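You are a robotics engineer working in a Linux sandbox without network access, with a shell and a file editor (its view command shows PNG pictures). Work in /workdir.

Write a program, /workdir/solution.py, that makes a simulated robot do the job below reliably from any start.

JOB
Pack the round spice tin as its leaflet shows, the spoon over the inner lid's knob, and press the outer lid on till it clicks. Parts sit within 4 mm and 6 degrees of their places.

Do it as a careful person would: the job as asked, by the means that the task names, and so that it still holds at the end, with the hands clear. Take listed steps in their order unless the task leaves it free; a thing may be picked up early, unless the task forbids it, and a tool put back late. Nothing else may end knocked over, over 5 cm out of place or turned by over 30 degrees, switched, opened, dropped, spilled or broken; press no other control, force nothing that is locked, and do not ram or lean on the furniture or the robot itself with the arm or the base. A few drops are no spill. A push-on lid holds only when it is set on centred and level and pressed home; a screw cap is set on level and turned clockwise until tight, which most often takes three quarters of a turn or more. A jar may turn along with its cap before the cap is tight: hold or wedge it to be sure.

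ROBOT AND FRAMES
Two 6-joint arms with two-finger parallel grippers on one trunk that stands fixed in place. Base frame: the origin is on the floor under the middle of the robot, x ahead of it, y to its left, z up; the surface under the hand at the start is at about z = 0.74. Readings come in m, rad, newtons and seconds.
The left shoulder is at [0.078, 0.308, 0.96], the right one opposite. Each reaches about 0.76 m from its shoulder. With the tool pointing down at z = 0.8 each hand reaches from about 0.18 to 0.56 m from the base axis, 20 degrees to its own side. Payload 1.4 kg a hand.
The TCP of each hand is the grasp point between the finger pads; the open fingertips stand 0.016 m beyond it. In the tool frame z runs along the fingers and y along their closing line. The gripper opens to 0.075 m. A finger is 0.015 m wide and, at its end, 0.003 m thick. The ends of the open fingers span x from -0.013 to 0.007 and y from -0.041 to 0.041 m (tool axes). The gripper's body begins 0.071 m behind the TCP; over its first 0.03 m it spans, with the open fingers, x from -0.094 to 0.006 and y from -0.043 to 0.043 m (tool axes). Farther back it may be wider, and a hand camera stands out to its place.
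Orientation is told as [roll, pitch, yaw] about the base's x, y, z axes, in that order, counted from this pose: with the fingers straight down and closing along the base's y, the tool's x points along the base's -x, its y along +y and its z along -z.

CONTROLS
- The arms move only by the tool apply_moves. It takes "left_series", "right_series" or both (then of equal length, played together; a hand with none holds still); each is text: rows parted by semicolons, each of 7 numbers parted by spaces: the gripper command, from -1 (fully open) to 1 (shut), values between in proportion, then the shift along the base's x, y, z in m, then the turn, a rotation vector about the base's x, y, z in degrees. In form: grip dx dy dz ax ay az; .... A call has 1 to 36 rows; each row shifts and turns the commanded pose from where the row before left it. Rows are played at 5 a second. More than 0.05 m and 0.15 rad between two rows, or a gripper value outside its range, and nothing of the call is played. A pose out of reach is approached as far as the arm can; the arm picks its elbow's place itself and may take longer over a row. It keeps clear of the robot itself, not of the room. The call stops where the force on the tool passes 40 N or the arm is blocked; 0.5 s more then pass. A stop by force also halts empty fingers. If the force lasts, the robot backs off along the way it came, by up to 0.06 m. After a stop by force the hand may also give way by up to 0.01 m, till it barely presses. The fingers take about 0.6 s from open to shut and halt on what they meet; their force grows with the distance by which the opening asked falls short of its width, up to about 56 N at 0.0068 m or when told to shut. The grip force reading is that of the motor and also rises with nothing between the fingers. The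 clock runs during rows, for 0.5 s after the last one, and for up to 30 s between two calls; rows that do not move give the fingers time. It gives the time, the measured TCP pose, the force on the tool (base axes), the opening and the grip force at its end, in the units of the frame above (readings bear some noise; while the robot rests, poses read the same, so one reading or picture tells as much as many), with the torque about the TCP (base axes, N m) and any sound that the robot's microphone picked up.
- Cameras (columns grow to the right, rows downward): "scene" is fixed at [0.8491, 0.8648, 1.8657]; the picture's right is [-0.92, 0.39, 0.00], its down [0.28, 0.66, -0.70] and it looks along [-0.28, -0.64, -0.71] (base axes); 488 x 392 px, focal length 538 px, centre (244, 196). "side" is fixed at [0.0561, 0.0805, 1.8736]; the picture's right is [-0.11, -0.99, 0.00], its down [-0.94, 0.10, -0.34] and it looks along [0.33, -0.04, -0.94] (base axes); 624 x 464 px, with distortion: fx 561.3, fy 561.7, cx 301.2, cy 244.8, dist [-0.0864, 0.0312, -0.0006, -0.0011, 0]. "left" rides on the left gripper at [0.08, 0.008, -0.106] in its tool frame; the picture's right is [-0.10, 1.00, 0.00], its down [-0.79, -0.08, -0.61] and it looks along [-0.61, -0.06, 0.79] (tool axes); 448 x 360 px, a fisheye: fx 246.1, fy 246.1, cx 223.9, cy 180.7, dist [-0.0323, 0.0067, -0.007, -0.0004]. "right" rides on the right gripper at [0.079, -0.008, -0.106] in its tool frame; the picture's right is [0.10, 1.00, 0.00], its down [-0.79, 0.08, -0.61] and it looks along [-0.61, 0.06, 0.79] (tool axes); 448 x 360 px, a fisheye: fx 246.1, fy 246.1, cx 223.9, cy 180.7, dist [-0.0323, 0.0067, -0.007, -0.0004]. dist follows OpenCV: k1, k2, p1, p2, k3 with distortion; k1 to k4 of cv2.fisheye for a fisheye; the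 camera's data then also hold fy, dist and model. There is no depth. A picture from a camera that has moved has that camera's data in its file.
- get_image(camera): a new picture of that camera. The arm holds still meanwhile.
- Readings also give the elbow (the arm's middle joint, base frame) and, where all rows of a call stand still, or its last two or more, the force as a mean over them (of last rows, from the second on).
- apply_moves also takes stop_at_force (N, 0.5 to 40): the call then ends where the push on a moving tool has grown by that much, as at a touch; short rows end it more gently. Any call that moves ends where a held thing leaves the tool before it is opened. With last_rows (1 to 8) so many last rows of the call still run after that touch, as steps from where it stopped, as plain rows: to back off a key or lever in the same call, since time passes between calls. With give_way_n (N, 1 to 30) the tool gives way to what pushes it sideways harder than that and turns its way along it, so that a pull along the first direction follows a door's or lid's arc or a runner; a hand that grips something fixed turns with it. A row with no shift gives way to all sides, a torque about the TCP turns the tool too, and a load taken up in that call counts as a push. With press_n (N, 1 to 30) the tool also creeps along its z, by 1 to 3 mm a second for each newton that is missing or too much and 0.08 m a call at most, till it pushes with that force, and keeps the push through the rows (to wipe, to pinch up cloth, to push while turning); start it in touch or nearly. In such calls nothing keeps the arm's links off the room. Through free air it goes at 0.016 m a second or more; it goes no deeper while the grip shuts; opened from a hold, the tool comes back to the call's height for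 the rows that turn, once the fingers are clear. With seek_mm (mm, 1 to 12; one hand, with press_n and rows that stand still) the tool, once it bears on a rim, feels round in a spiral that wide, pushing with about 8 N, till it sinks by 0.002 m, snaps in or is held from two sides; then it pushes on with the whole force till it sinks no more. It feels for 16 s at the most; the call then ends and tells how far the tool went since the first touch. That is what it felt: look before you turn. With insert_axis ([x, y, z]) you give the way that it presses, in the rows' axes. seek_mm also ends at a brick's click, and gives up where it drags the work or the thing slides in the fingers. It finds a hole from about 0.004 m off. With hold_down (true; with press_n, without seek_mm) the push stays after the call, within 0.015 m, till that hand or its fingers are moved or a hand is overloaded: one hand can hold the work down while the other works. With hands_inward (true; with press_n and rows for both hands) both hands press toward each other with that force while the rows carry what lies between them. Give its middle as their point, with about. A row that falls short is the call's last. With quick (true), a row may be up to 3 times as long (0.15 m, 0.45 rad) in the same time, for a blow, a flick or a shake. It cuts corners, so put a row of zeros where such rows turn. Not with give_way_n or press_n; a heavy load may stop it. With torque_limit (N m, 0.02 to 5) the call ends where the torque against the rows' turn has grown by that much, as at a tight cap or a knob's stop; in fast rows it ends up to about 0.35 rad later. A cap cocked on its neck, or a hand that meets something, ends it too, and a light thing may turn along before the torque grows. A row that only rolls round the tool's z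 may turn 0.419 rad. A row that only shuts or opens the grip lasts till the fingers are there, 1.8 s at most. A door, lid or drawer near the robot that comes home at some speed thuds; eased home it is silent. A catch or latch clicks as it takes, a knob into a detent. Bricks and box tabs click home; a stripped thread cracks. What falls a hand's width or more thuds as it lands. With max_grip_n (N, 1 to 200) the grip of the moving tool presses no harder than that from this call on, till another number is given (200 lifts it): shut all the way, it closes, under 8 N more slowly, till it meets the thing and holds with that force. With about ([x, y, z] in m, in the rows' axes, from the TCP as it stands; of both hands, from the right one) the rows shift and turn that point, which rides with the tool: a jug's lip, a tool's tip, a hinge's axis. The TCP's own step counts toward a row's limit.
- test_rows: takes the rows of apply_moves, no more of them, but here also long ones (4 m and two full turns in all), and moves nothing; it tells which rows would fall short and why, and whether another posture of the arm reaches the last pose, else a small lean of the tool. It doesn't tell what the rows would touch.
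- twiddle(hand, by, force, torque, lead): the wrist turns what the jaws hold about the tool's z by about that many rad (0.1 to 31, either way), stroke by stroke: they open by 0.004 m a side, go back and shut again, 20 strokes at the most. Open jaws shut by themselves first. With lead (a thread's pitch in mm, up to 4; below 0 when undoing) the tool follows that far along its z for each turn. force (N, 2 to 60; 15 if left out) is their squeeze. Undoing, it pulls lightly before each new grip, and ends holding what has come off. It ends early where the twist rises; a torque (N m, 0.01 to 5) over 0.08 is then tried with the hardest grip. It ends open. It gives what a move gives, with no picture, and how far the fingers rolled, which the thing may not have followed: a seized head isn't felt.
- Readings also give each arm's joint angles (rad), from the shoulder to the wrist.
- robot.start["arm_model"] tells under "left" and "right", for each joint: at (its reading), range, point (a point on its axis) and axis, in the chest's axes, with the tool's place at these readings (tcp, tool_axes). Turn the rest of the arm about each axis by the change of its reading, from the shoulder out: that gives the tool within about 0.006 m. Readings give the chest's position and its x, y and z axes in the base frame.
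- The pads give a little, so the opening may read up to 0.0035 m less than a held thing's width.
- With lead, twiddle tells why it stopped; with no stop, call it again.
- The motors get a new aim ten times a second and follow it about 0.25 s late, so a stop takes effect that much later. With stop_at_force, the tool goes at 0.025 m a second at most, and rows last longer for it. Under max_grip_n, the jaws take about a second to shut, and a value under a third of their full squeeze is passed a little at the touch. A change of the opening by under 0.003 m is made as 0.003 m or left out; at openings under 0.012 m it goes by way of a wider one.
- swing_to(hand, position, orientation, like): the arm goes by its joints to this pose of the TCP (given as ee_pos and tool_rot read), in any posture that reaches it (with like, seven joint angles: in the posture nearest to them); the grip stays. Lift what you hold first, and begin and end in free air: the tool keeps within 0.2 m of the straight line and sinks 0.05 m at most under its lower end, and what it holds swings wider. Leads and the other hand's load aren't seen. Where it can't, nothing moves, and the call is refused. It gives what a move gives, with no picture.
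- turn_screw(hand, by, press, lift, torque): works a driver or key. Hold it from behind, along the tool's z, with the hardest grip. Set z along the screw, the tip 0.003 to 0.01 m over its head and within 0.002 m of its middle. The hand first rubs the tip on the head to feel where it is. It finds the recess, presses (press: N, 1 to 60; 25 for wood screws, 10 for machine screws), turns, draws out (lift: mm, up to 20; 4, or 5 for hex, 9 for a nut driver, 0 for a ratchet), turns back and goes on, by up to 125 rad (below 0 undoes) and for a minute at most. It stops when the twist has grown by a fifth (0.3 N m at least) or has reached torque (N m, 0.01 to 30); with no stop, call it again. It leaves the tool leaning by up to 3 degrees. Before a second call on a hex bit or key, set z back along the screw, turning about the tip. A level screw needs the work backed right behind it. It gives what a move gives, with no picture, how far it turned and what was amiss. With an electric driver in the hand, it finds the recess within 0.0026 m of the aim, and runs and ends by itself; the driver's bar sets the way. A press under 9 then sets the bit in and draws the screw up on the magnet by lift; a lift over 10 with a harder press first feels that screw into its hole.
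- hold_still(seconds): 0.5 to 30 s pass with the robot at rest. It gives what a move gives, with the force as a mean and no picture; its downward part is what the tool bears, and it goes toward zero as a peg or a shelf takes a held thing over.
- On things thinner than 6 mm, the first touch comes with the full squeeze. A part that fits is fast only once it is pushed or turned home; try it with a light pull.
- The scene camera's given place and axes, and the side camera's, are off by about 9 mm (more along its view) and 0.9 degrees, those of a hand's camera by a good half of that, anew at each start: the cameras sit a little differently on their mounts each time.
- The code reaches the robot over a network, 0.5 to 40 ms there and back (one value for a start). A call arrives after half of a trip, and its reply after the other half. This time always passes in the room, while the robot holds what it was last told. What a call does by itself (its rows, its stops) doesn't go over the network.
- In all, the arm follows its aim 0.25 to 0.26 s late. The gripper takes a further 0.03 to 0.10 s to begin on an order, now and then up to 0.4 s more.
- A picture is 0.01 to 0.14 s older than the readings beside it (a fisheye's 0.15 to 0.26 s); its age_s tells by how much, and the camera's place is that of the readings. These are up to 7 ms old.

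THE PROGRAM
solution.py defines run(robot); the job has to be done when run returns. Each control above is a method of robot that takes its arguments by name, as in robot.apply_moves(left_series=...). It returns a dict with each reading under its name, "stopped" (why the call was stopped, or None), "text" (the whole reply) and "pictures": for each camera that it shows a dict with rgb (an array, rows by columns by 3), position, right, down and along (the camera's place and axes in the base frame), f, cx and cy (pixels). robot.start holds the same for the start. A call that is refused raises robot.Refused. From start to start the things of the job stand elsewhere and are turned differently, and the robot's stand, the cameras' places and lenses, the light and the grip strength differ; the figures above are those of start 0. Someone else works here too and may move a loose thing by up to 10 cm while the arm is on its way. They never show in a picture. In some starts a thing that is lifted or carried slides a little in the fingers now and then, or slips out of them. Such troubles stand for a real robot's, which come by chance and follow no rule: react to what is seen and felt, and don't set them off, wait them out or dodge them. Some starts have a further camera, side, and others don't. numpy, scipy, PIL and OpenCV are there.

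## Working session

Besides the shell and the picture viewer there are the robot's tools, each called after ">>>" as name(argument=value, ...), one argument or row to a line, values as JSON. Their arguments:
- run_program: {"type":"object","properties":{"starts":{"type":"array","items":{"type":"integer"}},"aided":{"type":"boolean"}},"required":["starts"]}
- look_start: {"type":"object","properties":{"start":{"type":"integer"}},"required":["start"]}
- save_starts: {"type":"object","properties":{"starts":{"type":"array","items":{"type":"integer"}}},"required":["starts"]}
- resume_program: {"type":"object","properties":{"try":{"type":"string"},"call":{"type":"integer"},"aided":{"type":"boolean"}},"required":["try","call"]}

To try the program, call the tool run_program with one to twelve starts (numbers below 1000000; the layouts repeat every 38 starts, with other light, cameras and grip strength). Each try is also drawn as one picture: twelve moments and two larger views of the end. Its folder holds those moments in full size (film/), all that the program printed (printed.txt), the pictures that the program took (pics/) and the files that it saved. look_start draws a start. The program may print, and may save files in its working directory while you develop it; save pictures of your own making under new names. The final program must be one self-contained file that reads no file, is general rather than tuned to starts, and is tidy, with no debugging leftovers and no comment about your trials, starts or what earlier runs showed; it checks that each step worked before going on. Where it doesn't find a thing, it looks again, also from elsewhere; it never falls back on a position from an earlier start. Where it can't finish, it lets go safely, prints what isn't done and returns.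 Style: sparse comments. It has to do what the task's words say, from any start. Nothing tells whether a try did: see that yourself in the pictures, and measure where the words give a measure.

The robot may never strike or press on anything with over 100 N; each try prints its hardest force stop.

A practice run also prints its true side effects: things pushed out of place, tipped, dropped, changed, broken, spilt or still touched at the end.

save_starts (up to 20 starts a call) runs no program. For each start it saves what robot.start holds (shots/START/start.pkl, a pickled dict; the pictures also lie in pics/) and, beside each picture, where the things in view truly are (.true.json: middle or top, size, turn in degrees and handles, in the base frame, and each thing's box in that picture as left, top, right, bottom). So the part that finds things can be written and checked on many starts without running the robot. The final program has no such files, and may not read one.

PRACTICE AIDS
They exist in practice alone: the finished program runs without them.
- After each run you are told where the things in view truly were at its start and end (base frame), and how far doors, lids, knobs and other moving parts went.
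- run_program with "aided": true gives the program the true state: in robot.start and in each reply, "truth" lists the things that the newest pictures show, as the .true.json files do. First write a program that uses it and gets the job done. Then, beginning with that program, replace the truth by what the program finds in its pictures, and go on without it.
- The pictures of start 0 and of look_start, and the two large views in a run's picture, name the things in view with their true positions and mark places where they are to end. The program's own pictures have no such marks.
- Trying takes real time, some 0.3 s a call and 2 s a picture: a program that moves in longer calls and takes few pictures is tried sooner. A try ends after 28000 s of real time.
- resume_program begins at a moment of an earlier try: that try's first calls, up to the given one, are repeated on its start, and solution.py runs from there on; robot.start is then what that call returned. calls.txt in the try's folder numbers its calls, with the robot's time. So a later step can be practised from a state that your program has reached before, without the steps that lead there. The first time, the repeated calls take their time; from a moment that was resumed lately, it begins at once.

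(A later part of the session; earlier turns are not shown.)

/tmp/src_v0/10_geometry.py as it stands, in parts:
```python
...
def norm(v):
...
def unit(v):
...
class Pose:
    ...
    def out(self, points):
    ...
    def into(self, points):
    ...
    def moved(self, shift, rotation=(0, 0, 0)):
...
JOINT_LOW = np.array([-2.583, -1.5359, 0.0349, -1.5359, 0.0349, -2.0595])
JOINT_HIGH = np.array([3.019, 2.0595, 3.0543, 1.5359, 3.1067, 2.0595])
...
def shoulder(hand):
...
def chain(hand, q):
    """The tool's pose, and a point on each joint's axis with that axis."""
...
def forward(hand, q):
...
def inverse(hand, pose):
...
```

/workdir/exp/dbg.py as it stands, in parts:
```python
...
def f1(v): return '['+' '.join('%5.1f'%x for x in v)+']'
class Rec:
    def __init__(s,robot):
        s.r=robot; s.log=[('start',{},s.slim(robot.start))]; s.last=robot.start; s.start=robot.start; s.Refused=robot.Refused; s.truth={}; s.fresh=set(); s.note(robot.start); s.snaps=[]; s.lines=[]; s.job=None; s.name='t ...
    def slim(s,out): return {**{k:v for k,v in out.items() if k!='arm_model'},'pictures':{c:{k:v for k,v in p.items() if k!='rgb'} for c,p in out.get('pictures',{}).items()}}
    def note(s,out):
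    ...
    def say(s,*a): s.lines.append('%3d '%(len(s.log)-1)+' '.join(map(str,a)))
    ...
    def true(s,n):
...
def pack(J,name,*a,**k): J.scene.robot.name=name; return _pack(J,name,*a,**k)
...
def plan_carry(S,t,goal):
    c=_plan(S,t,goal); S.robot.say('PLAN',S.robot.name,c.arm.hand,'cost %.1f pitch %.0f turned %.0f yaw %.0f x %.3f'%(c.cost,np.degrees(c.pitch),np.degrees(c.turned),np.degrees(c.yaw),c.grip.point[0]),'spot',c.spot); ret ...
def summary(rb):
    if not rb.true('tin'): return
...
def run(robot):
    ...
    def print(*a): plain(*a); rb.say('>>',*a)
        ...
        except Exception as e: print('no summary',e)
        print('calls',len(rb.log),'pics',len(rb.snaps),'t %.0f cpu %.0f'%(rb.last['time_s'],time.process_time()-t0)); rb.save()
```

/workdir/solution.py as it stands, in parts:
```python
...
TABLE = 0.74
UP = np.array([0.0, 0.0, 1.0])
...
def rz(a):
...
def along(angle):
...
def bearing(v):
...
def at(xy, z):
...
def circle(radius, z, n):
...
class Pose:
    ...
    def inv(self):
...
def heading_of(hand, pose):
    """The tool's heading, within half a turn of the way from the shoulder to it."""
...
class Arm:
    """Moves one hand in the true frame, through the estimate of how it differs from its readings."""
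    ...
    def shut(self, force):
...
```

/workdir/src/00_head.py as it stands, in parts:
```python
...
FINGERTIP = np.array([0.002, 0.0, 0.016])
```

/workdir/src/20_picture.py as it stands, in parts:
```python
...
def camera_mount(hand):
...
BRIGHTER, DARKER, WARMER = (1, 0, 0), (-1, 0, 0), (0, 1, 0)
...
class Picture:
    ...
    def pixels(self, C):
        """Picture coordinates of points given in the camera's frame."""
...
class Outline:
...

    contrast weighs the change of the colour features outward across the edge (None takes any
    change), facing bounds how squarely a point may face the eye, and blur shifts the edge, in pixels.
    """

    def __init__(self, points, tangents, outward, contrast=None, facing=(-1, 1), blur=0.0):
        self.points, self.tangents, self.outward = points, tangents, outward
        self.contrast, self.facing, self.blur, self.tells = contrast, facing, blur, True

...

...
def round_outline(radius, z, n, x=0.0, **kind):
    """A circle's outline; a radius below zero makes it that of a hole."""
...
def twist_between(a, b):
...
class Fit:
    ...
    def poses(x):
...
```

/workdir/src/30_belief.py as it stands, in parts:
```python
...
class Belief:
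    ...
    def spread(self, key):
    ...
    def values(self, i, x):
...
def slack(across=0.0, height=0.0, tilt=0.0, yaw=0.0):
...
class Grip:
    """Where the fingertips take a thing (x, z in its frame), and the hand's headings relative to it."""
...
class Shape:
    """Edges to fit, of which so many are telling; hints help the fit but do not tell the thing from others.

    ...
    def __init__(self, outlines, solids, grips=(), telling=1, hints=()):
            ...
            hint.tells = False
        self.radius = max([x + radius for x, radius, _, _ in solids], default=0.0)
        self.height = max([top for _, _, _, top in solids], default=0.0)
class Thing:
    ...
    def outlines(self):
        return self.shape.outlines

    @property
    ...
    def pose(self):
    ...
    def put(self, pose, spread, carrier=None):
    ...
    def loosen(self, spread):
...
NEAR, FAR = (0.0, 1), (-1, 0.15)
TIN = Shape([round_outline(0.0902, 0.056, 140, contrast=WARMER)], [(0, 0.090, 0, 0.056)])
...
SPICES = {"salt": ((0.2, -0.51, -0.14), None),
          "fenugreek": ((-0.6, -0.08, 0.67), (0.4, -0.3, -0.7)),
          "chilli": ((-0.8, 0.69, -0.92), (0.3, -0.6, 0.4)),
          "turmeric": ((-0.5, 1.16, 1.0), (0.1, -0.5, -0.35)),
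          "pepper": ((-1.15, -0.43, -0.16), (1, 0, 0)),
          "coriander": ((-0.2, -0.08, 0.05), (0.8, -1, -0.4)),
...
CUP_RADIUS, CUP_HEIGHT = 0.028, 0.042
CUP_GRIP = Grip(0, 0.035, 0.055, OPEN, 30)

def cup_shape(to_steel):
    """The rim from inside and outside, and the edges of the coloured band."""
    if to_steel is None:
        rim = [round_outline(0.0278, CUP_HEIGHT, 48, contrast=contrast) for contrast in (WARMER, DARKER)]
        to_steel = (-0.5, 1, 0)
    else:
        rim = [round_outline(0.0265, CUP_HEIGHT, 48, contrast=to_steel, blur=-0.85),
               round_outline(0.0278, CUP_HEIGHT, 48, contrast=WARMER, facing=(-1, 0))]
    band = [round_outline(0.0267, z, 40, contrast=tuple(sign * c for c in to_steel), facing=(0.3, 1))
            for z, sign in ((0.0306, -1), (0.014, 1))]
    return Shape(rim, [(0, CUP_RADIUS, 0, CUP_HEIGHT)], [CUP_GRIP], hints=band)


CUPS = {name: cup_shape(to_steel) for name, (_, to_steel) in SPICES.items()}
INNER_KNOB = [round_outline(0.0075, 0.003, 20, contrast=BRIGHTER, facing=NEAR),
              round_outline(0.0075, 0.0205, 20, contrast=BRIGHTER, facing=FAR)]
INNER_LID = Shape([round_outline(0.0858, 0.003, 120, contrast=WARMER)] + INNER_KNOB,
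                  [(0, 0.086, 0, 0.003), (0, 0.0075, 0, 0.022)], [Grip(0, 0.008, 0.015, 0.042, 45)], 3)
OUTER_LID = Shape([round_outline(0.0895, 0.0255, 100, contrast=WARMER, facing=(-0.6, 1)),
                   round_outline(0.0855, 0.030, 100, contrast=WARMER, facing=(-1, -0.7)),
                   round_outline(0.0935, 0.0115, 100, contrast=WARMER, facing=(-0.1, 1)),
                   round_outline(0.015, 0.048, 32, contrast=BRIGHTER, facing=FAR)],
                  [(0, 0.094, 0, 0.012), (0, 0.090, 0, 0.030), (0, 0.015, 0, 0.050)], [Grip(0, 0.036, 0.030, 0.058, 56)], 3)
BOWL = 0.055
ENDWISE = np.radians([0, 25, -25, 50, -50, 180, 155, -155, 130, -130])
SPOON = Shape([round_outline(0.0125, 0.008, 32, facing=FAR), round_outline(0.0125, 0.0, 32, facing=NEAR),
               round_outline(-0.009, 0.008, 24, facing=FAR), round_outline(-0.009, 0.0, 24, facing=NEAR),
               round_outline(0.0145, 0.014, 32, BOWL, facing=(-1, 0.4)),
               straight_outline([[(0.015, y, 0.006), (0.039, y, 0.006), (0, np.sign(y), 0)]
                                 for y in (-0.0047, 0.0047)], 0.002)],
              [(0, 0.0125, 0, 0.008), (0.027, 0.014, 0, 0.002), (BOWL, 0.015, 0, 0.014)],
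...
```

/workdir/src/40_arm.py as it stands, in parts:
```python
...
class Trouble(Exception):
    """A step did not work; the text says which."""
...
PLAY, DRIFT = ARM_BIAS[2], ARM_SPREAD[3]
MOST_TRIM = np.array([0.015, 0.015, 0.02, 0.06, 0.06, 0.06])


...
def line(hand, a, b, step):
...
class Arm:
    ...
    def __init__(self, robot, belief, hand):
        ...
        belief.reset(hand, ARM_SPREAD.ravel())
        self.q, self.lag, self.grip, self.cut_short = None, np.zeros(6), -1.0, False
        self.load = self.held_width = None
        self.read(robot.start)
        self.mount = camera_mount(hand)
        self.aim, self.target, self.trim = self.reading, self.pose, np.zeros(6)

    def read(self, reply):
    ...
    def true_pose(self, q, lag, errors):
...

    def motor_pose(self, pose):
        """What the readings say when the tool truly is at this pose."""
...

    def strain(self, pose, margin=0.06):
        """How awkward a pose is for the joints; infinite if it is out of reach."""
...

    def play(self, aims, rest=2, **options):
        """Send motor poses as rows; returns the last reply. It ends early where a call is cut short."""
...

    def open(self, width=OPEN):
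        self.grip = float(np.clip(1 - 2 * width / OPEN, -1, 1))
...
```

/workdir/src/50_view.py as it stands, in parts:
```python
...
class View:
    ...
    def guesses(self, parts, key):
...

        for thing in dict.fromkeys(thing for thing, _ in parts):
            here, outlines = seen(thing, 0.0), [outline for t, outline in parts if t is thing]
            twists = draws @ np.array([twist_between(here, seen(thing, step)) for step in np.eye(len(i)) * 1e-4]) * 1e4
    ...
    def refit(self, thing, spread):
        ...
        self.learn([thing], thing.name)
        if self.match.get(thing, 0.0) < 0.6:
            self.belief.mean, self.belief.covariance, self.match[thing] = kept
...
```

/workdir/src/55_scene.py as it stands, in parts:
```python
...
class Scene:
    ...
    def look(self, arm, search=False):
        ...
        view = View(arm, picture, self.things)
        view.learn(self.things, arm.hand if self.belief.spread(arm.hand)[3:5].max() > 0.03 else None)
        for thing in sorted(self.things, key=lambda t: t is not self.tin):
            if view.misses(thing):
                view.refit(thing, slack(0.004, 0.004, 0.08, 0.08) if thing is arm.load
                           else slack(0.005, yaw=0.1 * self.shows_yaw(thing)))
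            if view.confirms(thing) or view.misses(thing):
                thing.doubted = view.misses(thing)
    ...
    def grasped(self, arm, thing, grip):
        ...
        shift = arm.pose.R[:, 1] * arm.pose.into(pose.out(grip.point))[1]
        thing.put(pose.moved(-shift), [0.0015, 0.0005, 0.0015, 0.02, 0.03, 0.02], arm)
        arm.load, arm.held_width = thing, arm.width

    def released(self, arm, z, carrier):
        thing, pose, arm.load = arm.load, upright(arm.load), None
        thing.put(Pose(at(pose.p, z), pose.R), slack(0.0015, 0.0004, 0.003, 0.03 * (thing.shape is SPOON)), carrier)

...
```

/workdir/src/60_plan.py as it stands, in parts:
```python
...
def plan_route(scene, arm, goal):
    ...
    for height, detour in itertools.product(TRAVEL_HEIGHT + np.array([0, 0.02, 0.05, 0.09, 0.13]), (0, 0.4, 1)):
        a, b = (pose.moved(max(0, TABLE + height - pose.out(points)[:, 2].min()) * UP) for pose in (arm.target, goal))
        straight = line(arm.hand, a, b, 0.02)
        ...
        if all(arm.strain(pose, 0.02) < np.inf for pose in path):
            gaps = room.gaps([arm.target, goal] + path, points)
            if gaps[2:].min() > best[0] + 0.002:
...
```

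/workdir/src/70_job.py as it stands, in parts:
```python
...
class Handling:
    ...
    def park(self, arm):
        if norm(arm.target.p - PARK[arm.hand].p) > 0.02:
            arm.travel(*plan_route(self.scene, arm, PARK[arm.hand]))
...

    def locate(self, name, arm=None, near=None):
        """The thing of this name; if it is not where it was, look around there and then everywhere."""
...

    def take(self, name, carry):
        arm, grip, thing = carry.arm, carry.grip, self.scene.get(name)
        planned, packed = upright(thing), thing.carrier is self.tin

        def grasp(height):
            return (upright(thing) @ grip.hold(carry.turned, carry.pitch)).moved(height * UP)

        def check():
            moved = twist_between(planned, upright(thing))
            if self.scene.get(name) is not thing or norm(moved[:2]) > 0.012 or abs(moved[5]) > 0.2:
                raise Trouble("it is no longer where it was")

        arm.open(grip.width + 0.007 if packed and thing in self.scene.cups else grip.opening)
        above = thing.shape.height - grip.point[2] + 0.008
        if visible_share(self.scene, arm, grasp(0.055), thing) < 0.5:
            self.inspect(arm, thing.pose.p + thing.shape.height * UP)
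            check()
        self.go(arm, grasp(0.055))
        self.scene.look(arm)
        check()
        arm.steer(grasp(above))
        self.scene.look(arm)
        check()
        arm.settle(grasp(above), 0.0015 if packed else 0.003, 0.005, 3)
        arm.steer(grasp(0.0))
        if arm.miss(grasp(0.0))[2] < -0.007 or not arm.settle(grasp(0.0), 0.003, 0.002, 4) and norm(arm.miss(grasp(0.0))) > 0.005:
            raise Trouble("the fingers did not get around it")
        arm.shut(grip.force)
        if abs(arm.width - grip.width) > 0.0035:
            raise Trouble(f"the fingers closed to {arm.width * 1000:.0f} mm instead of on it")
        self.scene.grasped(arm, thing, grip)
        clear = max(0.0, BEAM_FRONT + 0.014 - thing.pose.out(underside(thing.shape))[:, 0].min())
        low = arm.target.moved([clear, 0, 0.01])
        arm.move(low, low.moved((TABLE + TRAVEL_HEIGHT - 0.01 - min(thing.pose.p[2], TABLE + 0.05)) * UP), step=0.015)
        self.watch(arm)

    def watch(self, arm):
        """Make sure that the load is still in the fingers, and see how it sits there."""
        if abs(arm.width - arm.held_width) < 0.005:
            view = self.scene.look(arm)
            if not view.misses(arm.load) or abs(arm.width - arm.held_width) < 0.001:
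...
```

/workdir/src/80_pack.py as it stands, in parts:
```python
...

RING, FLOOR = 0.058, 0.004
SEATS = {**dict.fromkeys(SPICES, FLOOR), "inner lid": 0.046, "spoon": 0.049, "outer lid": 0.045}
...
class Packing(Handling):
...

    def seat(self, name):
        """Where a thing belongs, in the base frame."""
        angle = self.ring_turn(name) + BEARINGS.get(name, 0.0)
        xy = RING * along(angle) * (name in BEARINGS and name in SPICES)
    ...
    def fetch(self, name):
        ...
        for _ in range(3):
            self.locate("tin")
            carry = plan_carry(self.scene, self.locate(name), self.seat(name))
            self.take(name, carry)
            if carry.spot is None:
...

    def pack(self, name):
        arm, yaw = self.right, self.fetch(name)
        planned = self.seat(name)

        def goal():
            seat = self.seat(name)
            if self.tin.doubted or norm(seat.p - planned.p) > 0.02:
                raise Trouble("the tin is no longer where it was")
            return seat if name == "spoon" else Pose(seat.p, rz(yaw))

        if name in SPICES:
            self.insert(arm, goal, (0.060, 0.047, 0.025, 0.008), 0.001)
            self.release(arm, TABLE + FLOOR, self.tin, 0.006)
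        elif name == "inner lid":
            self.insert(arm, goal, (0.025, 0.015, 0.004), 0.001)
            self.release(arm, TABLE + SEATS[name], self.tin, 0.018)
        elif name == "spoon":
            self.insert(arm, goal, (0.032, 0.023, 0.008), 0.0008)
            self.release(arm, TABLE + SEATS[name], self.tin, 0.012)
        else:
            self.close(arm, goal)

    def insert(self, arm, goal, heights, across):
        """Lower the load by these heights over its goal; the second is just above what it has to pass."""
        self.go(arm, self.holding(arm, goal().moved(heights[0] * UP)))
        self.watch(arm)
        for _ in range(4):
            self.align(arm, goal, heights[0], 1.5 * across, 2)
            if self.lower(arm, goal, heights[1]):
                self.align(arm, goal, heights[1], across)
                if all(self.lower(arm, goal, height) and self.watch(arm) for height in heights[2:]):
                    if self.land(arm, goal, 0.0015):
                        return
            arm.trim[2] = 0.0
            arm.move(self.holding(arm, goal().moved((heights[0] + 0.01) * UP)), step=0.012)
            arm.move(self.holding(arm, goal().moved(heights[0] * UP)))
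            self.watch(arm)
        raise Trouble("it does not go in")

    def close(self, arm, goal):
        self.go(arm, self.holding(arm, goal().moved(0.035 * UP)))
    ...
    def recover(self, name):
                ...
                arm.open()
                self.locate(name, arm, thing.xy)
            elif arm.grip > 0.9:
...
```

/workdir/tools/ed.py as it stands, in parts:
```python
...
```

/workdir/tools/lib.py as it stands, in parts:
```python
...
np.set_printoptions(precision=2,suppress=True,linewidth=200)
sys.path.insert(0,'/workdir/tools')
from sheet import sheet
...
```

```bash
cd /workdir && export OMP_NUM_THREADS=1 OPENBLAS_NUM_THREADS=1; cp -r src /tmp/src_011; python3 - <<'E'
import sys; sys.path.insert(0,'/workdir/tools')
from ed import *
F='40_arm.py'
sub(F,'''MOST_TRIM = np.array([0.015, 0.015, 0.02, 0.06, 0.06, 0.06])
''','''# The joints' stiffness (N m / rad), how far friction lets them trail their aim, and the least turn worth making.
STIFFNESS = np.array([80.0, 80, 80, 10, 10, 10])
FRICTION = np.array([4, 15, 11, 11, 9, 5.5]) / 1000
LEAST_TURN = np.array([0.8, 1.5, 2, 3, 2, 4]) / 1000
''')
sub(F,'''        self.q, self.lag, self.grip, self.cut_short = None, np.zeros(6), -1.0, False
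        self.load = self.held_width = None
        self.read(robot.start)
        self.mount = camera_mount(hand)
        self.aim, self.target, self.trim = self.reading, self.pose, np.zeros(6)
''','''        self.q, self.lag, self.sag, self.friction = None, np.zeros(6), np.zeros(6), FRICTION
        self.grip, self.load, self.held_width = -1.0, None, None
        self.read(robot.start)
        self.mount, self.aim, self.stopped, self.snapped = camera_mount(hand), self.reading, None, False
''')
between(F,'    def motor_pose(self, pose):','    def strain(','''    def joints_for(self, pose):
        """The joints' readings, gear play aside, at which the tool truly is at this pose."""
        goal = Pose(pose.p - self.pose.p + self.reading.p, pose.R)
        for _ in range(5):
            q = inverse(self.hand, goal)
            if q is None:
                q = inverse(self.hand, goal.moved(0.03 * unit(shoulder(self.hand) - goal.p)))
            if q is None:
                raise Trouble(f"the {self.hand} hand cannot reach that far")
            miss = twist_between(self.true_pose(q, 0.0, self.belief[self.hand]), pose)
            goal = forward(self.hand, q).moved(miss[:3], miss[3:])
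        return q

''')
between(F,'    def play(self, aims','    def open(self','''    def play(self, commands, rest=2, **options):
        """Send joint angles as rows, and then rest for so many rows."""
        rows = []
        for command in list(commands) + [None] * rest:
            aim = self.aim if command is None else forward(self.hand, np.clip(command, JOINT_LOW + 0.005, JOINT_HIGH - 0.005))
            step, self.aim = twist_between(self.aim, aim), aim
            n = int(max(norm(step[:3]) / 0.048, norm(step[3:]) / 0.145)) + 1
            rows += ["%.4f %.6f %.6f %.6f %.4f %.4f %.4f" % (self.grip, *step[:3] / n, *np.degrees(step[3:]) / n)] * n
        for i in range(0, len(rows), 36):
            reply = self.robot.apply_moves(**{self.hand + "_series": "; ".join(rows[i:i + 36])}, **options)
            self.read(reply)
            self.snapped |= "snap" in reply["text"] or "click" in reply["text"]
            self.stopped = reply["stopped"] or ("out of reach" if "out of reach" in reply["text"] else None)
            if self.stopped:
                self.aim = self.reading
                break
        if self.load:
            self.load.loosen(slack(0.0003, 0.0003, 0.004, 0.002))
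            if abs(self.width - self.held_width) > 0.005 and self.grip == 1:
                raise Trouble("it slipped from the fingers")

    def move(self, *poses, step=0.012):
        """Go through these poses, each joint aimed so far ahead as its friction holds it back."""
        start, q, commands, way = self.pose, self.q + self.lag * PLAY, [], np.zeros(6)
        for a, b in zip((start, *poses), poses):
            for goal in map(self.joints_for, line(self.hand, a, b, step)):
                moving = np.abs(goal - q) > LEAST_TURN
                way, q = np.where(moving, np.sign(goal - q), way), np.where(moving, goal, q)
                if not commands:
                    commands.append(self.q + self.sag + 0.7 * way * self.friction)
                commands.append(np.where(way, q + way * (self.friction + PLAY), self.q) + self.sag)
        self.play(commands)
        held_up = poses[-1].p[2] < start.p[2] and self.miss(poses[-1])[2] < -0.004
        if not self.stopped and not (held_up and norm(poses[-1].p - start.p) < 0.06):
            surprise = np.clip(commands[-1] - self.q - self.sag - way * self.friction, -0.012, 0.012) * (way != 0)
            self.sag = np.clip(self.sag + 0.5 * surprise, -0.03, 0.03)
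            self.friction = np.clip(self.friction + 0.04 * way * surprise, 0.6 * FRICTION, 1.4 * FRICTION)

    def travel(self, *poses):
        self.move(*poses, step=0.03 if self.load else 0.045)
        if norm(self.pose.p - poses[-1].p) > 0.025:
            raise Trouble(f"the {self.hand} arm was stopped on its way ({self.stopped})")

    def miss(self, pose):
        """How far the foot of the load, or else the fingertips, are from their place at this pose of the tool."""
        here = self.pose
        point = here.into(self.load.pose.p) if self.load else FINGERTIP
        return pose.out(point) - here.out(point)

    def settle(self, pose, across, height, tries=4):
        for attempt in range(tries + 1):
            miss = self.miss(pose)
            there = norm(miss[:2]) < across and abs(miss[2]) < height
            if there or attempt == tries:
                return there
            self.move(pose)

    def push(self, point, force):
        """Push with this force at a point that the hand bears on, where the arm stands."""
        _, points, axes = chain(self.hand, self.q)
        give = np.cross(axes, point - points) @ force / STIFFNESS
        last = inverse(self.hand, self.aim)
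        command = self.q + self.sag + give + np.clip(give, -self.friction, self.friction)
        self.play(np.linspace(last, command, 5)[1:], rest=3)

''')
F='30_belief.py'
sub(F,'''        rim = [round_outline(0.0265, CUP_HEIGHT, 48, contrast=to_steel, blur=-0.85),
               round_outline(0.0278, CUP_HEIGHT, 48, contrast=WARMER, facing=(-1, 0))]
''','''        rim = [round_outline(0.0265, CUP_HEIGHT, 48, contrast=to_steel, blur=-0.85),
               round_outline(0.0278, CUP_HEIGHT, 48, contrast=WARMER, facing=(-1, 0))]
''')
between(F,'def cup_shape(to_steel):','CUPS =','''def cup_shape(to_steel):
    """The rim from inside and outside, and the edges of the coloured band."""
    def rim(radius, contrast, **kind):
        return round_outline(radius, CUP_HEIGHT, 48, contrast=contrast, **kind)

    if to_steel is None:
        edges = held = [rim(0.0278, WARMER), rim(0.0278, DARKER)]
        to_steel = (-0.5, 1, 0)
    else:
        edges = held = [rim(0.0265, to_steel, blur=-0.85), rim(0.0278, WARMER, facing=(-1, 0))]
    if to_steel[0] > 0.5:
        # Under the hand the far rim mirrors the black gripper and looks as dark as the spice.
        held = [rim(0.0265, to_steel, blur=-0.85, facing=(-0.4, 1)), rim(0.0278, to_steel, facing=(-1, -0.6))]
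    band = [round_outline(0.0267, z, 40, contrast=tuple(sign * c for c in to_steel), facing=(0.3, 1), tells=False)
            for z, sign in ((0.0306, -1), (0.014, 1))]
    return Shape(edges + band, [(0, CUP_RADIUS, 0, CUP_HEIGHT)], [CUP_GRIP], held=held + band)


''')
between(F,'    """Edges to fit, of which','        self.radius =','''    """Edges to fit (and those that show in the hand), of which so many have to match.

    The solids are upright cylinders (x, radius, bottom, top).
    """

    def __init__(self, outlines, solids, grips=(), telling=1, held=None):
        self.outlines, self.held, self.solids, self.grips, self.telling = outlines, held or outlines, solids, grips, telling
''')
sub(F,'''        return self.shape.outlines
''','''        return self.shape.held if isinstance(self.carrier, Arm) else self.shape.outlines
''')
between(F,'OUTER_LID = Shape(','BOWL =','''OUTER_LID = Shape([round_outline(0.0895, 0.0255, 100, contrast=WARMER, facing=(-0.45, 1)),
                   round_outline(0.0868, 0.0288, 100, facing=(-1, -0.45)),
                   round_outline(0.0935, 0.0115, 100, contrast=WARMER, facing=(-0.1, 1)),
                   round_outline(0.0152, 0.0487, 32, contrast=BRIGHTER, facing=FAR)],
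                  [(0, 0.094, 0, 0.012), (0, 0.090, 0, 0.030), (0, 0.015, 0, 0.050)], [Grip(0, 0.036, 0.030, 0.058, 56)], 3)
''')
F='20_picture.py'
sub(F,'''    change), facing bounds how squarely a point may face the eye, and blur shifts the edge, in pixels.
''','''    change), facing bounds how squarely a point may face the eye, and blur shifts the edge, in pixels.
    An outline that does not tell helps a fit, but is no evidence that the thing is there.
''')
sub(F,'facing=(-1, 1), blur=0.0):','facing=(-1, 1), blur=0.0, tells=True):')
sub(F,'contrast, facing, blur, True','contrast, facing, blur, tells')
R='/workdir/tools/replay.py'
E
cat > tools/t_e4.py <<'E'
from t_edge import *
D=anch('*')
def reg(R,cols,lab):
    R=R[R[:,1]>.25]; A=np.c_[R[:,2],R[:,3],np.ones(len(R))][:,cols]; w=np.ones(len(R))
    for _ in range(10): x=np.linalg.lstsq(A*w[:,None],R[:,0]*w,rcond=None)[0]; r=R[:,0]-A@x; w=1/(1+(r/.6)**2)
    print(lab,len(R),x,'sd %.2f'%(1.48*np.median(abs(r))),'med %.2f'%np.median(R[:,0]))
for n,S in (('outer lid',OUTER_LID),('inner lid',INNER_LID),('spoon',SPOON)):
    keep=lambda d,W:d.get('held')!=n and d['T'][TRUE_NAME[n]]['tilt']<1 and W[n].pose.p[2]<.742
    for i,o in enumerate(S.outlines): R=offsets(D,n,o,keep,.42); reg(R,[0,1,2],f'{n} {i}'); reg(R[R[:,6]<.24],[2],'      near') if (R[:,6]<.24).sum()>20 else 0
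n='outer lid'; keep=lambda d,W:d.get('held')!=n
reg(np.vstack([offsets(D,n,round_outline(.0868,.0288,100,facing=f),keep,.42,2) for f in ((-1,-.45),(.25,1))]),[0,1,2],'top both')
n='inner lid'; keep=lambda d,W:d.get('held')!=n and W[n].pose.p[2]>.76
for c in (WARMER,DARKER,None): table(offsets(D,n,round_outline(.0858,.003,100,contrast=c),keep,.42),'inner in tin '+str(c))
E
python3 tools/t_e4.py
```

```text
outer lid 0 5511 [ 0.34 -0.69 -0.28] sd 0.42 med 0.18
      near 92 [0.31] sd 1.24 med 0.27
outer lid 1 2369 [ 0.39 -0.48 -0.03] sd 0.30 med -0.12
      near 184 [-0.2] sd 0.36 med -0.23
outer lid 2 4595 [-0.08  0.74  0.01] sd 0.32 med -0.33
      near 32 [-0.06] sd 0.35 med 0.00
outer lid 3 1079 [-0.85 -0.37  0.72] sd 0.32 med 0.07
      near 76 [-0.25] sd 0.60 med -0.24
inner lid 0 17898 [ 0.5   0.46 -0.3 ] sd 0.32 med 0.08
      near 911 [0.34] sd 0.38 med 0.34
inner lid 1 1452 [ 0.14  0.15 -0.49] sd 0.26 med -0.45
      near 65 [-0.25] sd 0.35 med -0.27
inner lid 2 1703 [ 0.56 -0.   -0.32] sd 0.33 med 0.03
      near 98 [0.35] sd 0.35 med 0.38
spoon 0 5467 [ 0.34  0.15 -0.06] sd 0.48 med 0.19
      near 601 [0.21] sd 0.42 med 0.21
spoon 1 4036 [ 0.58  0.42 -0.72] sd 0.43 med -0.44
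      near 404 [-0.25] sd 0.51 med -0.22
spoon 2 3800 [-0.03 -0.08  0.74] sd 0.72 med 0.61
      near 404 [0.6] sd 0.51 med 0.63
spoon 3 3380 [0.54 2.35 0.14] sd 0.48 med -0.37
      near 362 [-0.35] sd 0.66 med -0.28
spoon 4 8483 [-0.36  0.43 -0.24] sd 0.47 med -0.40
      near 1868 [-0.4] sd 0.65 med -0.47
spoon 5 7098 [-0.28  0.88  0.75] sd 0.62 med 0.46
      near 994 [0.41] sd 0.66 med 0.46
top both 4642 [ 0.42 -0.02 -0.28] sd 0.30 med -0.08
inner in tin (0, 1, 0) | -0.02 sd0.43 f0.31 | -0.06 sd0.27 f0.35 |  0.22 sd0.49 f0.47 |  0.57 sd0.59 f0.57 |  0.69 sd0.60 f0.52 1517
inner in tin (-1, 0, 0) |  0.06 sd0.58 f0.83 |  0.39 sd0.83 f0.80 |  0.65 sd1.02 f0.72 |  0.85 sd1.12 f0.66 |  1.01 sd0.97 f0.64 1517
inner in tin None      |  0.06 sd0.58 f0.83 |  0.39 sd0.84 f0.81 |  0.67 sd1.02 f0.72 |  0.87 sd1.09 f0.67 |  1.02 sd0.96 f0.63 1517
```

```bash
cd /workdir && export OMP_NUM_THREADS=1 OPENBLAS_NUM_THREADS=1; python3 - <<'E'
import sys; sys.path.insert(0,'/workdir/tools')
from ed import *
F='30_belief.py'
between(F,'INNER_KNOB =','BOWL =','''INNER_LID = Shape([round_outline(0.0862, 0.0033, 120, contrast=WARMER, blur=-0.3),
                   round_outline(0.0076, 0.003, 20, contrast=BRIGHTER, facing=NEAR, blur=-0.5),
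                   round_outline(0.0078, 0.0205, 20, contrast=BRIGHTER, facing=FAR, blur=-0.2)],
                  [(0, 0.086, 0, 0.003), (0, 0.0075, 0, 0.022)], [Grip(0, 0.008, 0.015, 0.042, 45)], 3)
INNER_LID.packed = [round_outline(0.0862, 0.002, 120, contrast=DARKER)] + INNER_LID.outlines[1:]
OUTER_LID = Shape([round_outline(0.0898, 0.0249, 100, contrast=WARMER, facing=(-0.45, 1), blur=-0.25),
                   round_outline(0.0872, 0.0286, 100, facing=(-1, -0.45), blur=-0.1),
                   round_outline(0.0935, 0.0122, 100, contrast=WARMER, facing=(-0.1, 1)),
                   round_outline(0.0150, 0.0487, 32, contrast=BRIGHTER, facing=FAR)],
                  [(0, 0.094, 0, 0.012), (0, 0.090, 0, 0.030), (0, 0.015, 0, 0.050)], [Grip(0, 0.036, 0.030, 0.058, 56)], 3)
''')
sub(F,'''        self.outlines, self.held, self.solids, self.grips, self.telling = outlines, held or outlines, solids, grips, telling
''','''        self.outlines, self.held, self.packed = outlines, held or outlines, outlines
        self.solids, self.grips, self.telling = solids, grips, telling
''')
sub(F,'(and those that show in the hand)','(on the table, in the hand and in the tin)')
sub(F,'''        return self.shape.held if isinstance(self.carrier, Arm) else self.shape.outlines
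''','''        if self.carrier is None:
            return self.shape.outlines
        return self.shape.held if isinstance(self.carrier, Arm) else self.shape.packed
''')
sub(F,'''round_outline(-0.009, 0.008, 24, facing=FAR), round_outline(-0.009, 0.0, 24, facing=NEAR),''','''round_outline(-0.009, 0.008, 24, facing=FAR, blur=0.6), round_outline(-0.009, 0.001, 24, facing=NEAR),''')
sub(F,'''round_outline(0.0125, 0.008, 32, facing=FAR), round_outline(0.0125, 0.0, 32, facing=NEAR),''','''round_outline(0.0127, 0.008, 32, facing=FAR), round_outline(0.0127, 0.0, 32, facing=NEAR, blur=-0.5),''')
sub(F,'round_outline(0.0145, 0.014, 32, BOWL','round_outline(0.0141, 0.014, 32, BOWL')
sub(F,'''(-0.0047, 0.0047)], 0.002)],''','''(-0.0047, 0.0047)], 0.002, blur=0.45)],''')
F='55_scene.py'
sub(F,'''[0.0015, 0.0005, 0.0015, 0.02, 0.03, 0.02], arm)
''','''[0.0015, 0.0005, 0.0015, 0.02, 0.03, 0.02], arm)
        thing.unsure = thing.shape is SPOON
''')
sub(F,'''            if view.misses(thing):
                view.refit(thing, slack(0.004, 0.004, 0.08, 0.08) if thing is arm.load
                           else slack(0.005, yaw=0.1 * self.shows_yaw(thing)))
''','''            if thing is arm.load and view.match.get(thing, 1) < 0.55:
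                view.refit(thing, slack(0.004, 0.004, 0.1, 0.15))
            elif view.misses(thing):
                view.refit(thing, slack(0.005, yaw=0.15 * self.shows_yaw(thing)))
''')
sub(F,'''        thing.unsure = thing.shape is SPOON
''','')
sub(F,'''        view.learn(self.things, arm.hand if self.belief.spread(arm.hand)[3:5].max() > 0.03 else None)
''','''        unsure = arm.hand if self.belief.spread(arm.hand)[3:5].max() > 0.03 else None
        if self.spoon.known and self.belief.spread("spoon")[5] > 0.06:
            unsure = unsure or "spoon"
        view.learn(self.things, unsure)
''')
sub(F,'[0.0015, 0.0005, 0.0015, 0.02, 0.03, 0.02], arm)','[0.0015, 0.001, 0.0015, 0.02, 0.03, 0.15 * (thing.shape is SPOON) + 1e-5], arm)')
sub(F,'0.03 * (thing.shape is SPOON)), carrier)','0.1 * (thing.shape is SPOON)), carrier)')
sub('50_view.py','if self.match.get(thing, 0.0) < 0.6:','if self.match.get(thing, 0.0) < max(0.6, kept[2] + 0.15):')
sub('50_view.py','''        for thing in dict.fromkeys(thing for thing, _ in parts):
            here, outlines''','''        for thing in dict.fromkeys(thing for thing, _ in parts if key in thing.keys + self.arm.keys):
            here, outlines''')
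sub('60_plan.py','for pose in (arm.target, goal))','for pose in (arm.pose, goal))')
sub('60_plan.py','room.gaps([arm.target, goal] + path','room.gaps([arm.pose, goal] + path')
F='70_job.py'
sub(F,'if norm(arm.target.p - PARK[arm.hand].p) > 0.02:','if norm(arm.pose.p - PARK[arm.hand].p) > 0.03:')
between(F,'    def take(self, name',None,'''    def take(self, name, carry):
        arm, grip, thing = carry.arm, carry.grip, self.scene.get(name)
        planned, tight = upright(thing), thing.carrier is self.tin and thing in self.scene.cups

        def grasp(height):
            return (upright(thing) @ grip.hold(carry.turned, carry.pitch)).moved(height * UP)

        def check():
            self.scene.look(arm)
            moved = twist_between(planned, upright(thing))
            if self.scene.get(name) is not thing or norm(moved[:2]) > 0.012 or abs(moved[5]) > 0.2:
                raise Trouble("it is no longer where it was")

        arm.open(grip.width + 0.008 if tight else grip.opening)
        above = thing.shape.height - grip.point[2] + 0.008
        if visible_share(self.scene, arm, grasp(0.055), thing) < 0.5:
            self.inspect(arm, thing.pose.p + thing.shape.height * UP)
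        self.go(arm, grasp(0.055))
        check()
        arm.move(grasp(above))
        check()
        arm.settle(grasp(above), 0.0012 if tight else 0.003, 0.005, 3)
        arm.move(grasp(0.0))
        if arm.miss(grasp(0.0))[2] < -0.007 or not (arm.settle(grasp(0.0), 0.002, 0.0015) or norm(arm.miss(grasp(0.0))) < 0.004):
            raise Trouble("the fingers did not get around it")
        arm.shut(grip.force)
        if abs(arm.width - grip.width) > 0.0035:
            raise Trouble(f"the fingers closed to {arm.width * 1000:.0f} mm instead of on it")
        self.scene.grasped(arm, thing, grip)
        clear = max(0.0, BEAM_FRONT + 0.014 - thing.pose.out(underside(thing.shape))[:, 0].min())
        low = arm.pose.moved([clear, 0, 0.01])
        arm.move(low, low.moved((TABLE + TRAVEL_HEIGHT - 0.01 - min(thing.pose.p[2], TABLE + 0.05)) * UP))
        self.watch(arm)

    def watch(self, arm):
        """See how the load sits in the fingers."""
        view = self.scene.look(arm)
        if view.misses(arm.load) and abs(arm.width - arm.held_width) > 0.0015:
            raise Trouble("it has shifted in the fingers")

    @staticmethod
    def holding(arm, pose):
        """The tool's pose that brings the load to this pose."""
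        return pose @ arm.load.pose.inv() @ arm.pose

    def align(self, arm, goal, across):
        """Bring the load to its goal in the air, till a new picture shows it there."""
        for _ in range(3):
            arm.settle(self.holding(arm, goal()), across, 0.0025)
            self.watch(arm)
            if norm((goal().p - arm.load.pose.p)[:2]) < 1.3 * across:
                return

    def pass_edge(self, arm, goal, edge, below, across):
        """Lower the load past an edge that is so high above its goal, to so far below that edge."""
        for attempt in range(7):
            scatter = 0.0012 * (attempt > 1) * along(2.4 * attempt)
            self.align(arm, lambda: goal().moved(at(scatter, edge + 0.005)), across)
            arm.move(self.holding(arm, goal().moved(at(scatter, edge - below))))
            if arm.load.pose.p[2] < goal().p[2] + edge - min(below / 2, 0.005):
                return
        raise Trouble("it does not go in")

    def land(self, arm, goal, across, drop=0.003):
        """Go down the last millimetres till the load stands, or would fall by no more than drop."""
        arm.move(self.holding(arm, goal().moved(0.005 * UP)))
        self.watch(arm)
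        for _ in range(4):
            arm.move(self.holding(arm, goal()))
            miss = goal().p - arm.load.pose.p
            if norm(miss[:2]) < across and miss[2] > -0.002:
                return
        if miss[2] < -drop:
            raise Trouble("something is in the way of setting it down")

    def release(self, arm, z, carrier, play):
        arm.open(arm.width + play)
        self.scene.released(arm, z, carrier)
        arm.move(arm.pose.moved(0.015 * UP), arm.pose.moved(0.055 * UP), step=0.008)
        return self.scene.look(arm)

    def set_down(self, arm, spot):
        self.go(arm, self.holding(arm, spot.moved(0.055 * UP)))
        self.watch(arm)
        if Room(self.scene).clearance(spot.out(underside(arm.load.shape))) < 0.008:
            raise Trouble("the spot to set it down is taken")
        self.land(arm, lambda: spot, 0.01, 0.005)
        self.release(arm, TABLE, None, 0.018)

    def nudge(self, cup, goal):
        """Slide a cup along the floor of the tin with the fingertips spread inside its rim."""
        arm, grip = self.right, Grip(0, CUP_HEIGHT - 0.006, 0.022, 0.022, 0)
        outward = bearing(cup.pose.p - shoulder(arm.hand))
        holds = [grip.hold(outward + turned, pitch) for turned in HEADINGS[6:-6] for pitch in PITCHES[2:8]]
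        hold = min(holds, key=lambda hold: arm.strain(upright(cup) @ hold) + 5 * (1 + hold.R[2, 2]))
        arm.open(grip.opening)
        self.go(arm, (upright(cup) @ hold).moved(0.04 * UP))
        self.scene.look(arm)
        arm.settle((upright(cup) @ hold).moved(0.012 * UP), 0.003, 0.003)
        arm.settle(upright(cup) @ hold, 0.0015, 0.0015, 3)
        arm.open(0.040)
        shift = at((goal().p - cup.pose.p)[:2], 0)
        cup.put(Pose(cup.pose.p + shift), slack(0.002, 0.0004, 0.003), self.tin)
        arm.settle((upright(cup) @ hold).moved(0.0006 * unit(shift)), 0.0008, 0.003)
        arm.open(grip.opening)
        arm.move(arm.pose.moved(0.05 * UP))
        self.scene.look(arm)
''')
F='80_pack.py'
between(F,'    def pack(self, name):',None,'''    def pack(self, name):
        arm, yaw = self.right, self.fetch(name)
        thing, planned = arm.load, self.seat(name)

        def goal():
            seat = self.seat(name)
            if self.tin.doubted or norm(seat.p - planned.p) > 0.02:
                raise Trouble("the tin is no longer where it was")
            return seat if name == "spoon" else Pose(seat.p, rz(yaw))

        if name == "outer lid":
            return self.close(arm, goal)
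        edge = (SEATS["inner lid"] + INNER_LID.height if name == "spoon" else TIN.height) - SEATS[name]
        self.go(arm, self.holding(arm, goal().moved((edge + 0.012) * UP)))
        self.watch(arm)
        if name in SPICES:
            inward = at(unit(self.tin.xy - planned.p[:2]), 0) * (name != "salt")
            self.pass_edge(arm, lambda: goal().moved(0.003 * inward), edge, 0.005, 0.0015)
            self.pass_edge(arm, lambda: self.gap(goal()), CUP_HEIGHT, 0.012, 0.001)
            self.land(arm, goal, 0.0012, 0.009)
            self.release(arm, TABLE + FLOOR, self.tin, 0.006)
        else:
            self.pass_edge(arm, goal, edge, 0.007, 0.0008)
            self.land(arm, goal, 0.0012, 0.004)
            self.release(arm, TABLE + SEATS[name], self.tin, 0.012)

    def gap(self, seat):
        """The place near a seat where a cup has most room between its neighbours and the wall."""
        places = np.vstack([circle(r, 0.0, 16)[:, :2] for r in (0, 0.0007, 0.0014, 0.002, 0.003)]) + seat.p[:2]
        gaps = [TIN_INSIDE - CUP_RADIUS - np.linalg.norm(places - self.tin.xy, axis=1), np.full(len(places), 0.003)]
        gaps += [np.linalg.norm(places - cup.xy, axis=1) - 2 * CUP_RADIUS for cup in self.scene.cups if cup.carrier is self.tin]
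        best = (np.min(gaps, 0) - 0.2 * np.linalg.norm(places - seat.p[:2], axis=1)).argmax()
        return Pose(at(places[best], seat.p[2]), seat.R)

    def offsets(self):
        """How far each packed cup is from its place."""
        return {name: norm(self.seat(name, True).p[:2] - cup.xy) for name, cup in self.scene.spices.items()
                if cup.carrier is self.tin}

    def tidy(self):
        for _ in range(5):
            name, offset = max(self.offsets().items(), key=lambda item: item[1], default=(None, 0.0))
            if offset < 0.0023:
                return
            self.nudge(self.scene.spices[name], lambda: self.seat(name))

    def close(self, arm, goal):
        edge, lid = TIN.height - SEATS["outer lid"], arm.load
        # The lid hides the tin from the camera, so the tin is sighted with the lid held beyond it.
        beyond = at(along(heading_of(arm.hand, self.holding(arm, goal()))), 0)
        views = [self.holding(arm, goal().moved(reach * beyond + 0.035 * UP)) for reach in (0.07, 0.05, 0.03, 0.0)]
        self.go(arm, next((pose for pose in views if arm.strain(pose) < np.inf
                           and Room(self.scene).gaps([pose], hand_points(arm.width))[0] > 0.005), views[-1]))
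        self.watch(arm)
        arm.move(self.holding(arm, goal().moved(0.028 * UP)))
        self.align(arm, lambda: goal().moved((edge + 0.004) * UP), 0.0008)
        aim = np.zeros(3)
        for _ in range(6):
            arm.move(self.holding(arm, goal().moved(aim - 0.006 * UP)))
            self.watch(arm)
            lean = lid.pose.R[:2, 2]
            if lid.pose.p[2] < goal().p[2] + 0.0035 and norm(lean) < 0.03:
                break
            aim = aim - 0.002 * at(unit(lean), 0)
        arm.snapped = False
        for force in (8, 16, 22, 28, 33):
            arm.push(arm.reading.out(FINGERTIP), -force * UP)
            if arm.snapped or arm.stopped:
                break
        arm.push(arm.reading.out(FINGERTIP), np.zeros(3))
        self.release(arm, TABLE + SEATS["outer lid"], self.tin, 0.02)
        if not arm.snapped:
            raise Trouble("it did not click")

    def recover(self, name):
        for arm in self.scene.arms.values():
            if arm.load and abs(arm.width - arm.held_width) < 0.005:
                spot = free_spots(Room(self.scene), arm.load, arm, 1)[0]
                self.set_down(arm, Pose(spot, rz(bearing(arm.load.pose.R[:, 0]))))
            elif arm.load:
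                thing, arm.load = arm.load, None
                thing.put(Pose(at(thing.xy, TABLE)), slack(0.01))
                thing.doubted, thing.sightings = True, 0
                arm.open()
                self.locate(name, arm, thing.xy)
            elif arm.grip > 0.9:
                arm.open(arm.width + 0.02)

    def run(self):
        for arm in self.scene.arms.values():
            self.calibrate(arm)
        self.survey(NAMES, thorough=True)
        for name in NAMES[1:]:
            for attempt in range(5):
                try:
                    self.pack(name)
                    if name in SPICES:
                        self.tidy()
                    break
                except Trouble as trouble:
                    print(f"{name}: {trouble}")
                    self.recover(name)
            else:
                return
        self.park(self.right)
''')
sub(F,'RING, FLOOR = 0.058, 0.004','RING, FLOOR, TIN_INSIDE = 0.058, 0.004, 0.088')
sub(F,'''    def seat(self, name):
        """Where a thing belongs, in the base frame."""
        angle = self.ring_turn(name)''','''    def seat(self, name, counted=False):
        """Where a thing belongs, in the base frame, going by the other cups or with its own place counted."""
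        angle = self.ring_turn(None if counted else name)''')
sub(F,'''            self.locate("tin")
            carry = plan_carry(self.scene, self.locate(name), self.seat(name))
''','''            self.locate("tin")
            carry = plan_carry(self.scene, self.locate(name), self.seat(name))
''')
F='70_job.py'
between(F,'    def locate(self','    def take(','''    def locate(self, name):
        """The thing of this name; if it is not where it was, look around there and then everywhere."""
        last = self.scene.spices.get(name) or next((thing for thing in self.scene.things if thing.name == name), None)
        if last and last.known:
            arm = min(self.scene.arms.values(), key=lambda arm: norm(arm.pose.p - last.pose.p))
            for turned in (0.0, 0.9, -0.9):
                if not self.found([name]):
                    self.inspect(arm, at(last.xy, TABLE + 0.03), turned, search=True)
        self.survey([name])
        return self.scene.get(name)

''')
sub('80_pack.py','self.locate(name, arm, thing.xy)','self.locate(name)')
D='/workdir/exp/dbg.py'
sub(D,"def summary(rb):","""_move=Arm.move
def move(a,*P,**k):
    _move(a,*P,**k); m=a.miss(P[-1])@rz(bearing(a.pose.p-shoulder(a.hand))); a.robot.say('  mv',sys._getframe(1).f_code.co_name[:8],'miss',f1(-m*1000),'z %.0f'%(((a.load.pose.p if a.load else a.pose.out(FINGERTIP))[2]-TABLE)*1000),'Fz %.1f'%a.force[2])
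Arm.move=move
_push=Arm.push
def push(a,p,F):
    p0=a.pose.p; _push(a,p,F); a.robot.say('  push',f1(F),'F',f1(a.force),'moved',f1((a.pose.p-p0)*1000))
Arm.push=push
_nudge=Packing.nudge
def nudge(J,cup,goal):
    rb=J.scene.robot; keep=rb.name; rb.name=next(n for n,c in J.scene.spices.items() if c is cup); rb.say('NUDGE',rb.name,f1((goal().p-cup.pose.p)*1000))
    try: _nudge(J,cup,goal)
    finally: rb.name=keep
Packing.nudge=nudge
def summary(rb):""")
sub(D,"print('calls',","print('tin moved %.0f'%(1000*norm(rb.true('tin')[0][:2]-rb.tin0)) if rb.true('tin') else '','nudges',sum('NUDGE' in l for l in rb.lines),'calls',")
sub(D,"s.name='tin'\n","s.name='tin'; s.tin0=s.true('tin')[0][:2] if s.true('tin') else 0\n")
E
python3 tools/build.py exp/dbg.py && python3 -c "
import ast;ast.parse(open('/workdir/solution.py').read())"; python3 -m pyflakes solution.py 2>/dev/null | head; time python3 tools/replay.py '011_start[05]'
```

```text
held   salt      n 12 mean [ 0.42  0.28 -0.48] sd [0.3  0.25 0.44] max 1.0 m 0.82 miss 0 tilt 1.1 est 0.6 
held   fenugreek n 17 mean [-0.14  0.14  0.81] sd [1.22 0.28 1.66] max 2.5 m 0.87 miss 0 tilt 1.1 est 0.6 
held   chilli    n 14 mean [-0.11 -0.24  0.55] sd [0.35 0.3  0.43] max 0.9 m 0.89 miss 0 tilt 1.2 est 0.9 
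held   turmeric  n 14 mean [ 0.14 -1.09 -0.02] sd [0.41 0.26 0.42] max 1.8 m 0.85 miss 0 tilt 1.4 est 1.2 
held   pepper    n 22 mean [-1.62  0.29  1.62] sd [0.47 0.29 0.64] max 2.3 m 1.00 miss 0 tilt 0.9 est 0.9 
held   coriander n 37 mean [-1.51 -0.17  1.75] sd [0.42 0.51 0.32] max 2.4 m 0.99 miss 0 tilt 1.2 est 1.0 
held   cumin     n 12 mean [-0.46 -1.07  1.26] sd [0.66 0.22 0.29] max 1.8 m 0.96 miss 0 tilt 1.1 est 1.0 
held   inner lid n 19 mean [-1.39 -0.01  1.79] sd [1.4  0.65 1.46] max 5.4 m 0.77 miss 0 tilt 0.5 est 0.6 
held   spoon     n 13 mean [-1.02 -0.51  0.56] sd [0.59 0.47 0.9 ] max 2.2 m 0.77 miss 0 tilt 0.7 est 0.6 yaw 13.9
held   outer lid n 12 mean [-1.06  1.59  1.67] sd [0.75 1.09 1.07] max 3.7 m 0.88 miss 0 tilt 1.3 est 1.4 
packed salt      n139 mean [-0.28 -0.52  0.48] sd [0.58 0.55 0.18] max 1.7 m 0.69 miss 16  
packed fenugreek n104 mean [-0.4  -0.89 -0.08] sd [0.58 0.46 0.18] max 2.0 m 0.97 miss 0  
packed chilli    n 64 mean [-0.61 -0.44 -0.15] sd [0.48 0.83 0.33] max 2.3 m 0.97 miss 0  
packed turmeric  n 84 mean [-0.58 -0.11 -0.33] sd [0.22 0.37 0.37] max 1.4 m 0.98 miss 0  
packed pepper    n 78 mean [-0.4  -0.15  0.09] sd [0.43 0.69 0.11] max 2.2 m 0.93 miss 0  
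packed coriander n 27 mean [-0.21 -1.01  0.42] sd [0.63 0.48 0.1 ] max 1.6 m 0.71 miss 1  
packed cumin     n  8 mean [-0.27 -1.42  0.46] sd [0.1  0.38 0.1 ] max 1.8 m 0.86 miss 0  
packed inner lid n 25 mean [-0.75 -0.42  0.92] sd [0.74 0.75 0.3 ] max 1.7 m 0.94 miss 0  
packed spoon     n  2 mean [-0.42  0.15  0.52] sd [0.76 0.9  0.04] max 1.4 m 0.93 miss 0  yaw 0.6
packed outer lid n  2 mean [-0.62  1.33 -0.2 ] sd [0.44 0.97 0.07] max 2.5 m 0.95 miss 0  
table  tin       n224 mean [ 0.    0.   -0.31] sd [0.   0.   0.12] max 0.0 m 0.82 miss 1  
table  salt      n  4 mean [-0.08 -0.51  0.43] sd [0.36 0.15 0.24] max 0.8 m 0.86 miss 0  
table  fenugreek n 20 mean [-0.27  0.52  0.51] sd [0.57 0.19 0.11] max 1.0 m 0.93 miss 0  
table  inner lid n 44 mean [ 0.42 -0.86  0.37] sd [0.41 0.83 0.29] max 1.6 m 0.99 miss 0  
table  spoon     n 73 mean [-0.1  -0.19  0.51] sd [0.72 0.81 0.2 ] max 2.4 m 0.87 miss 0  yaw 1.1
table  outer lid n 77 mean [-0.71 -0.8   0.11] sd [0.77 0.87 0.24] max 2.6 m 0.92 miss 0  
real	0m49.241s
user	1m18.068s
sys	0m1.023s
```

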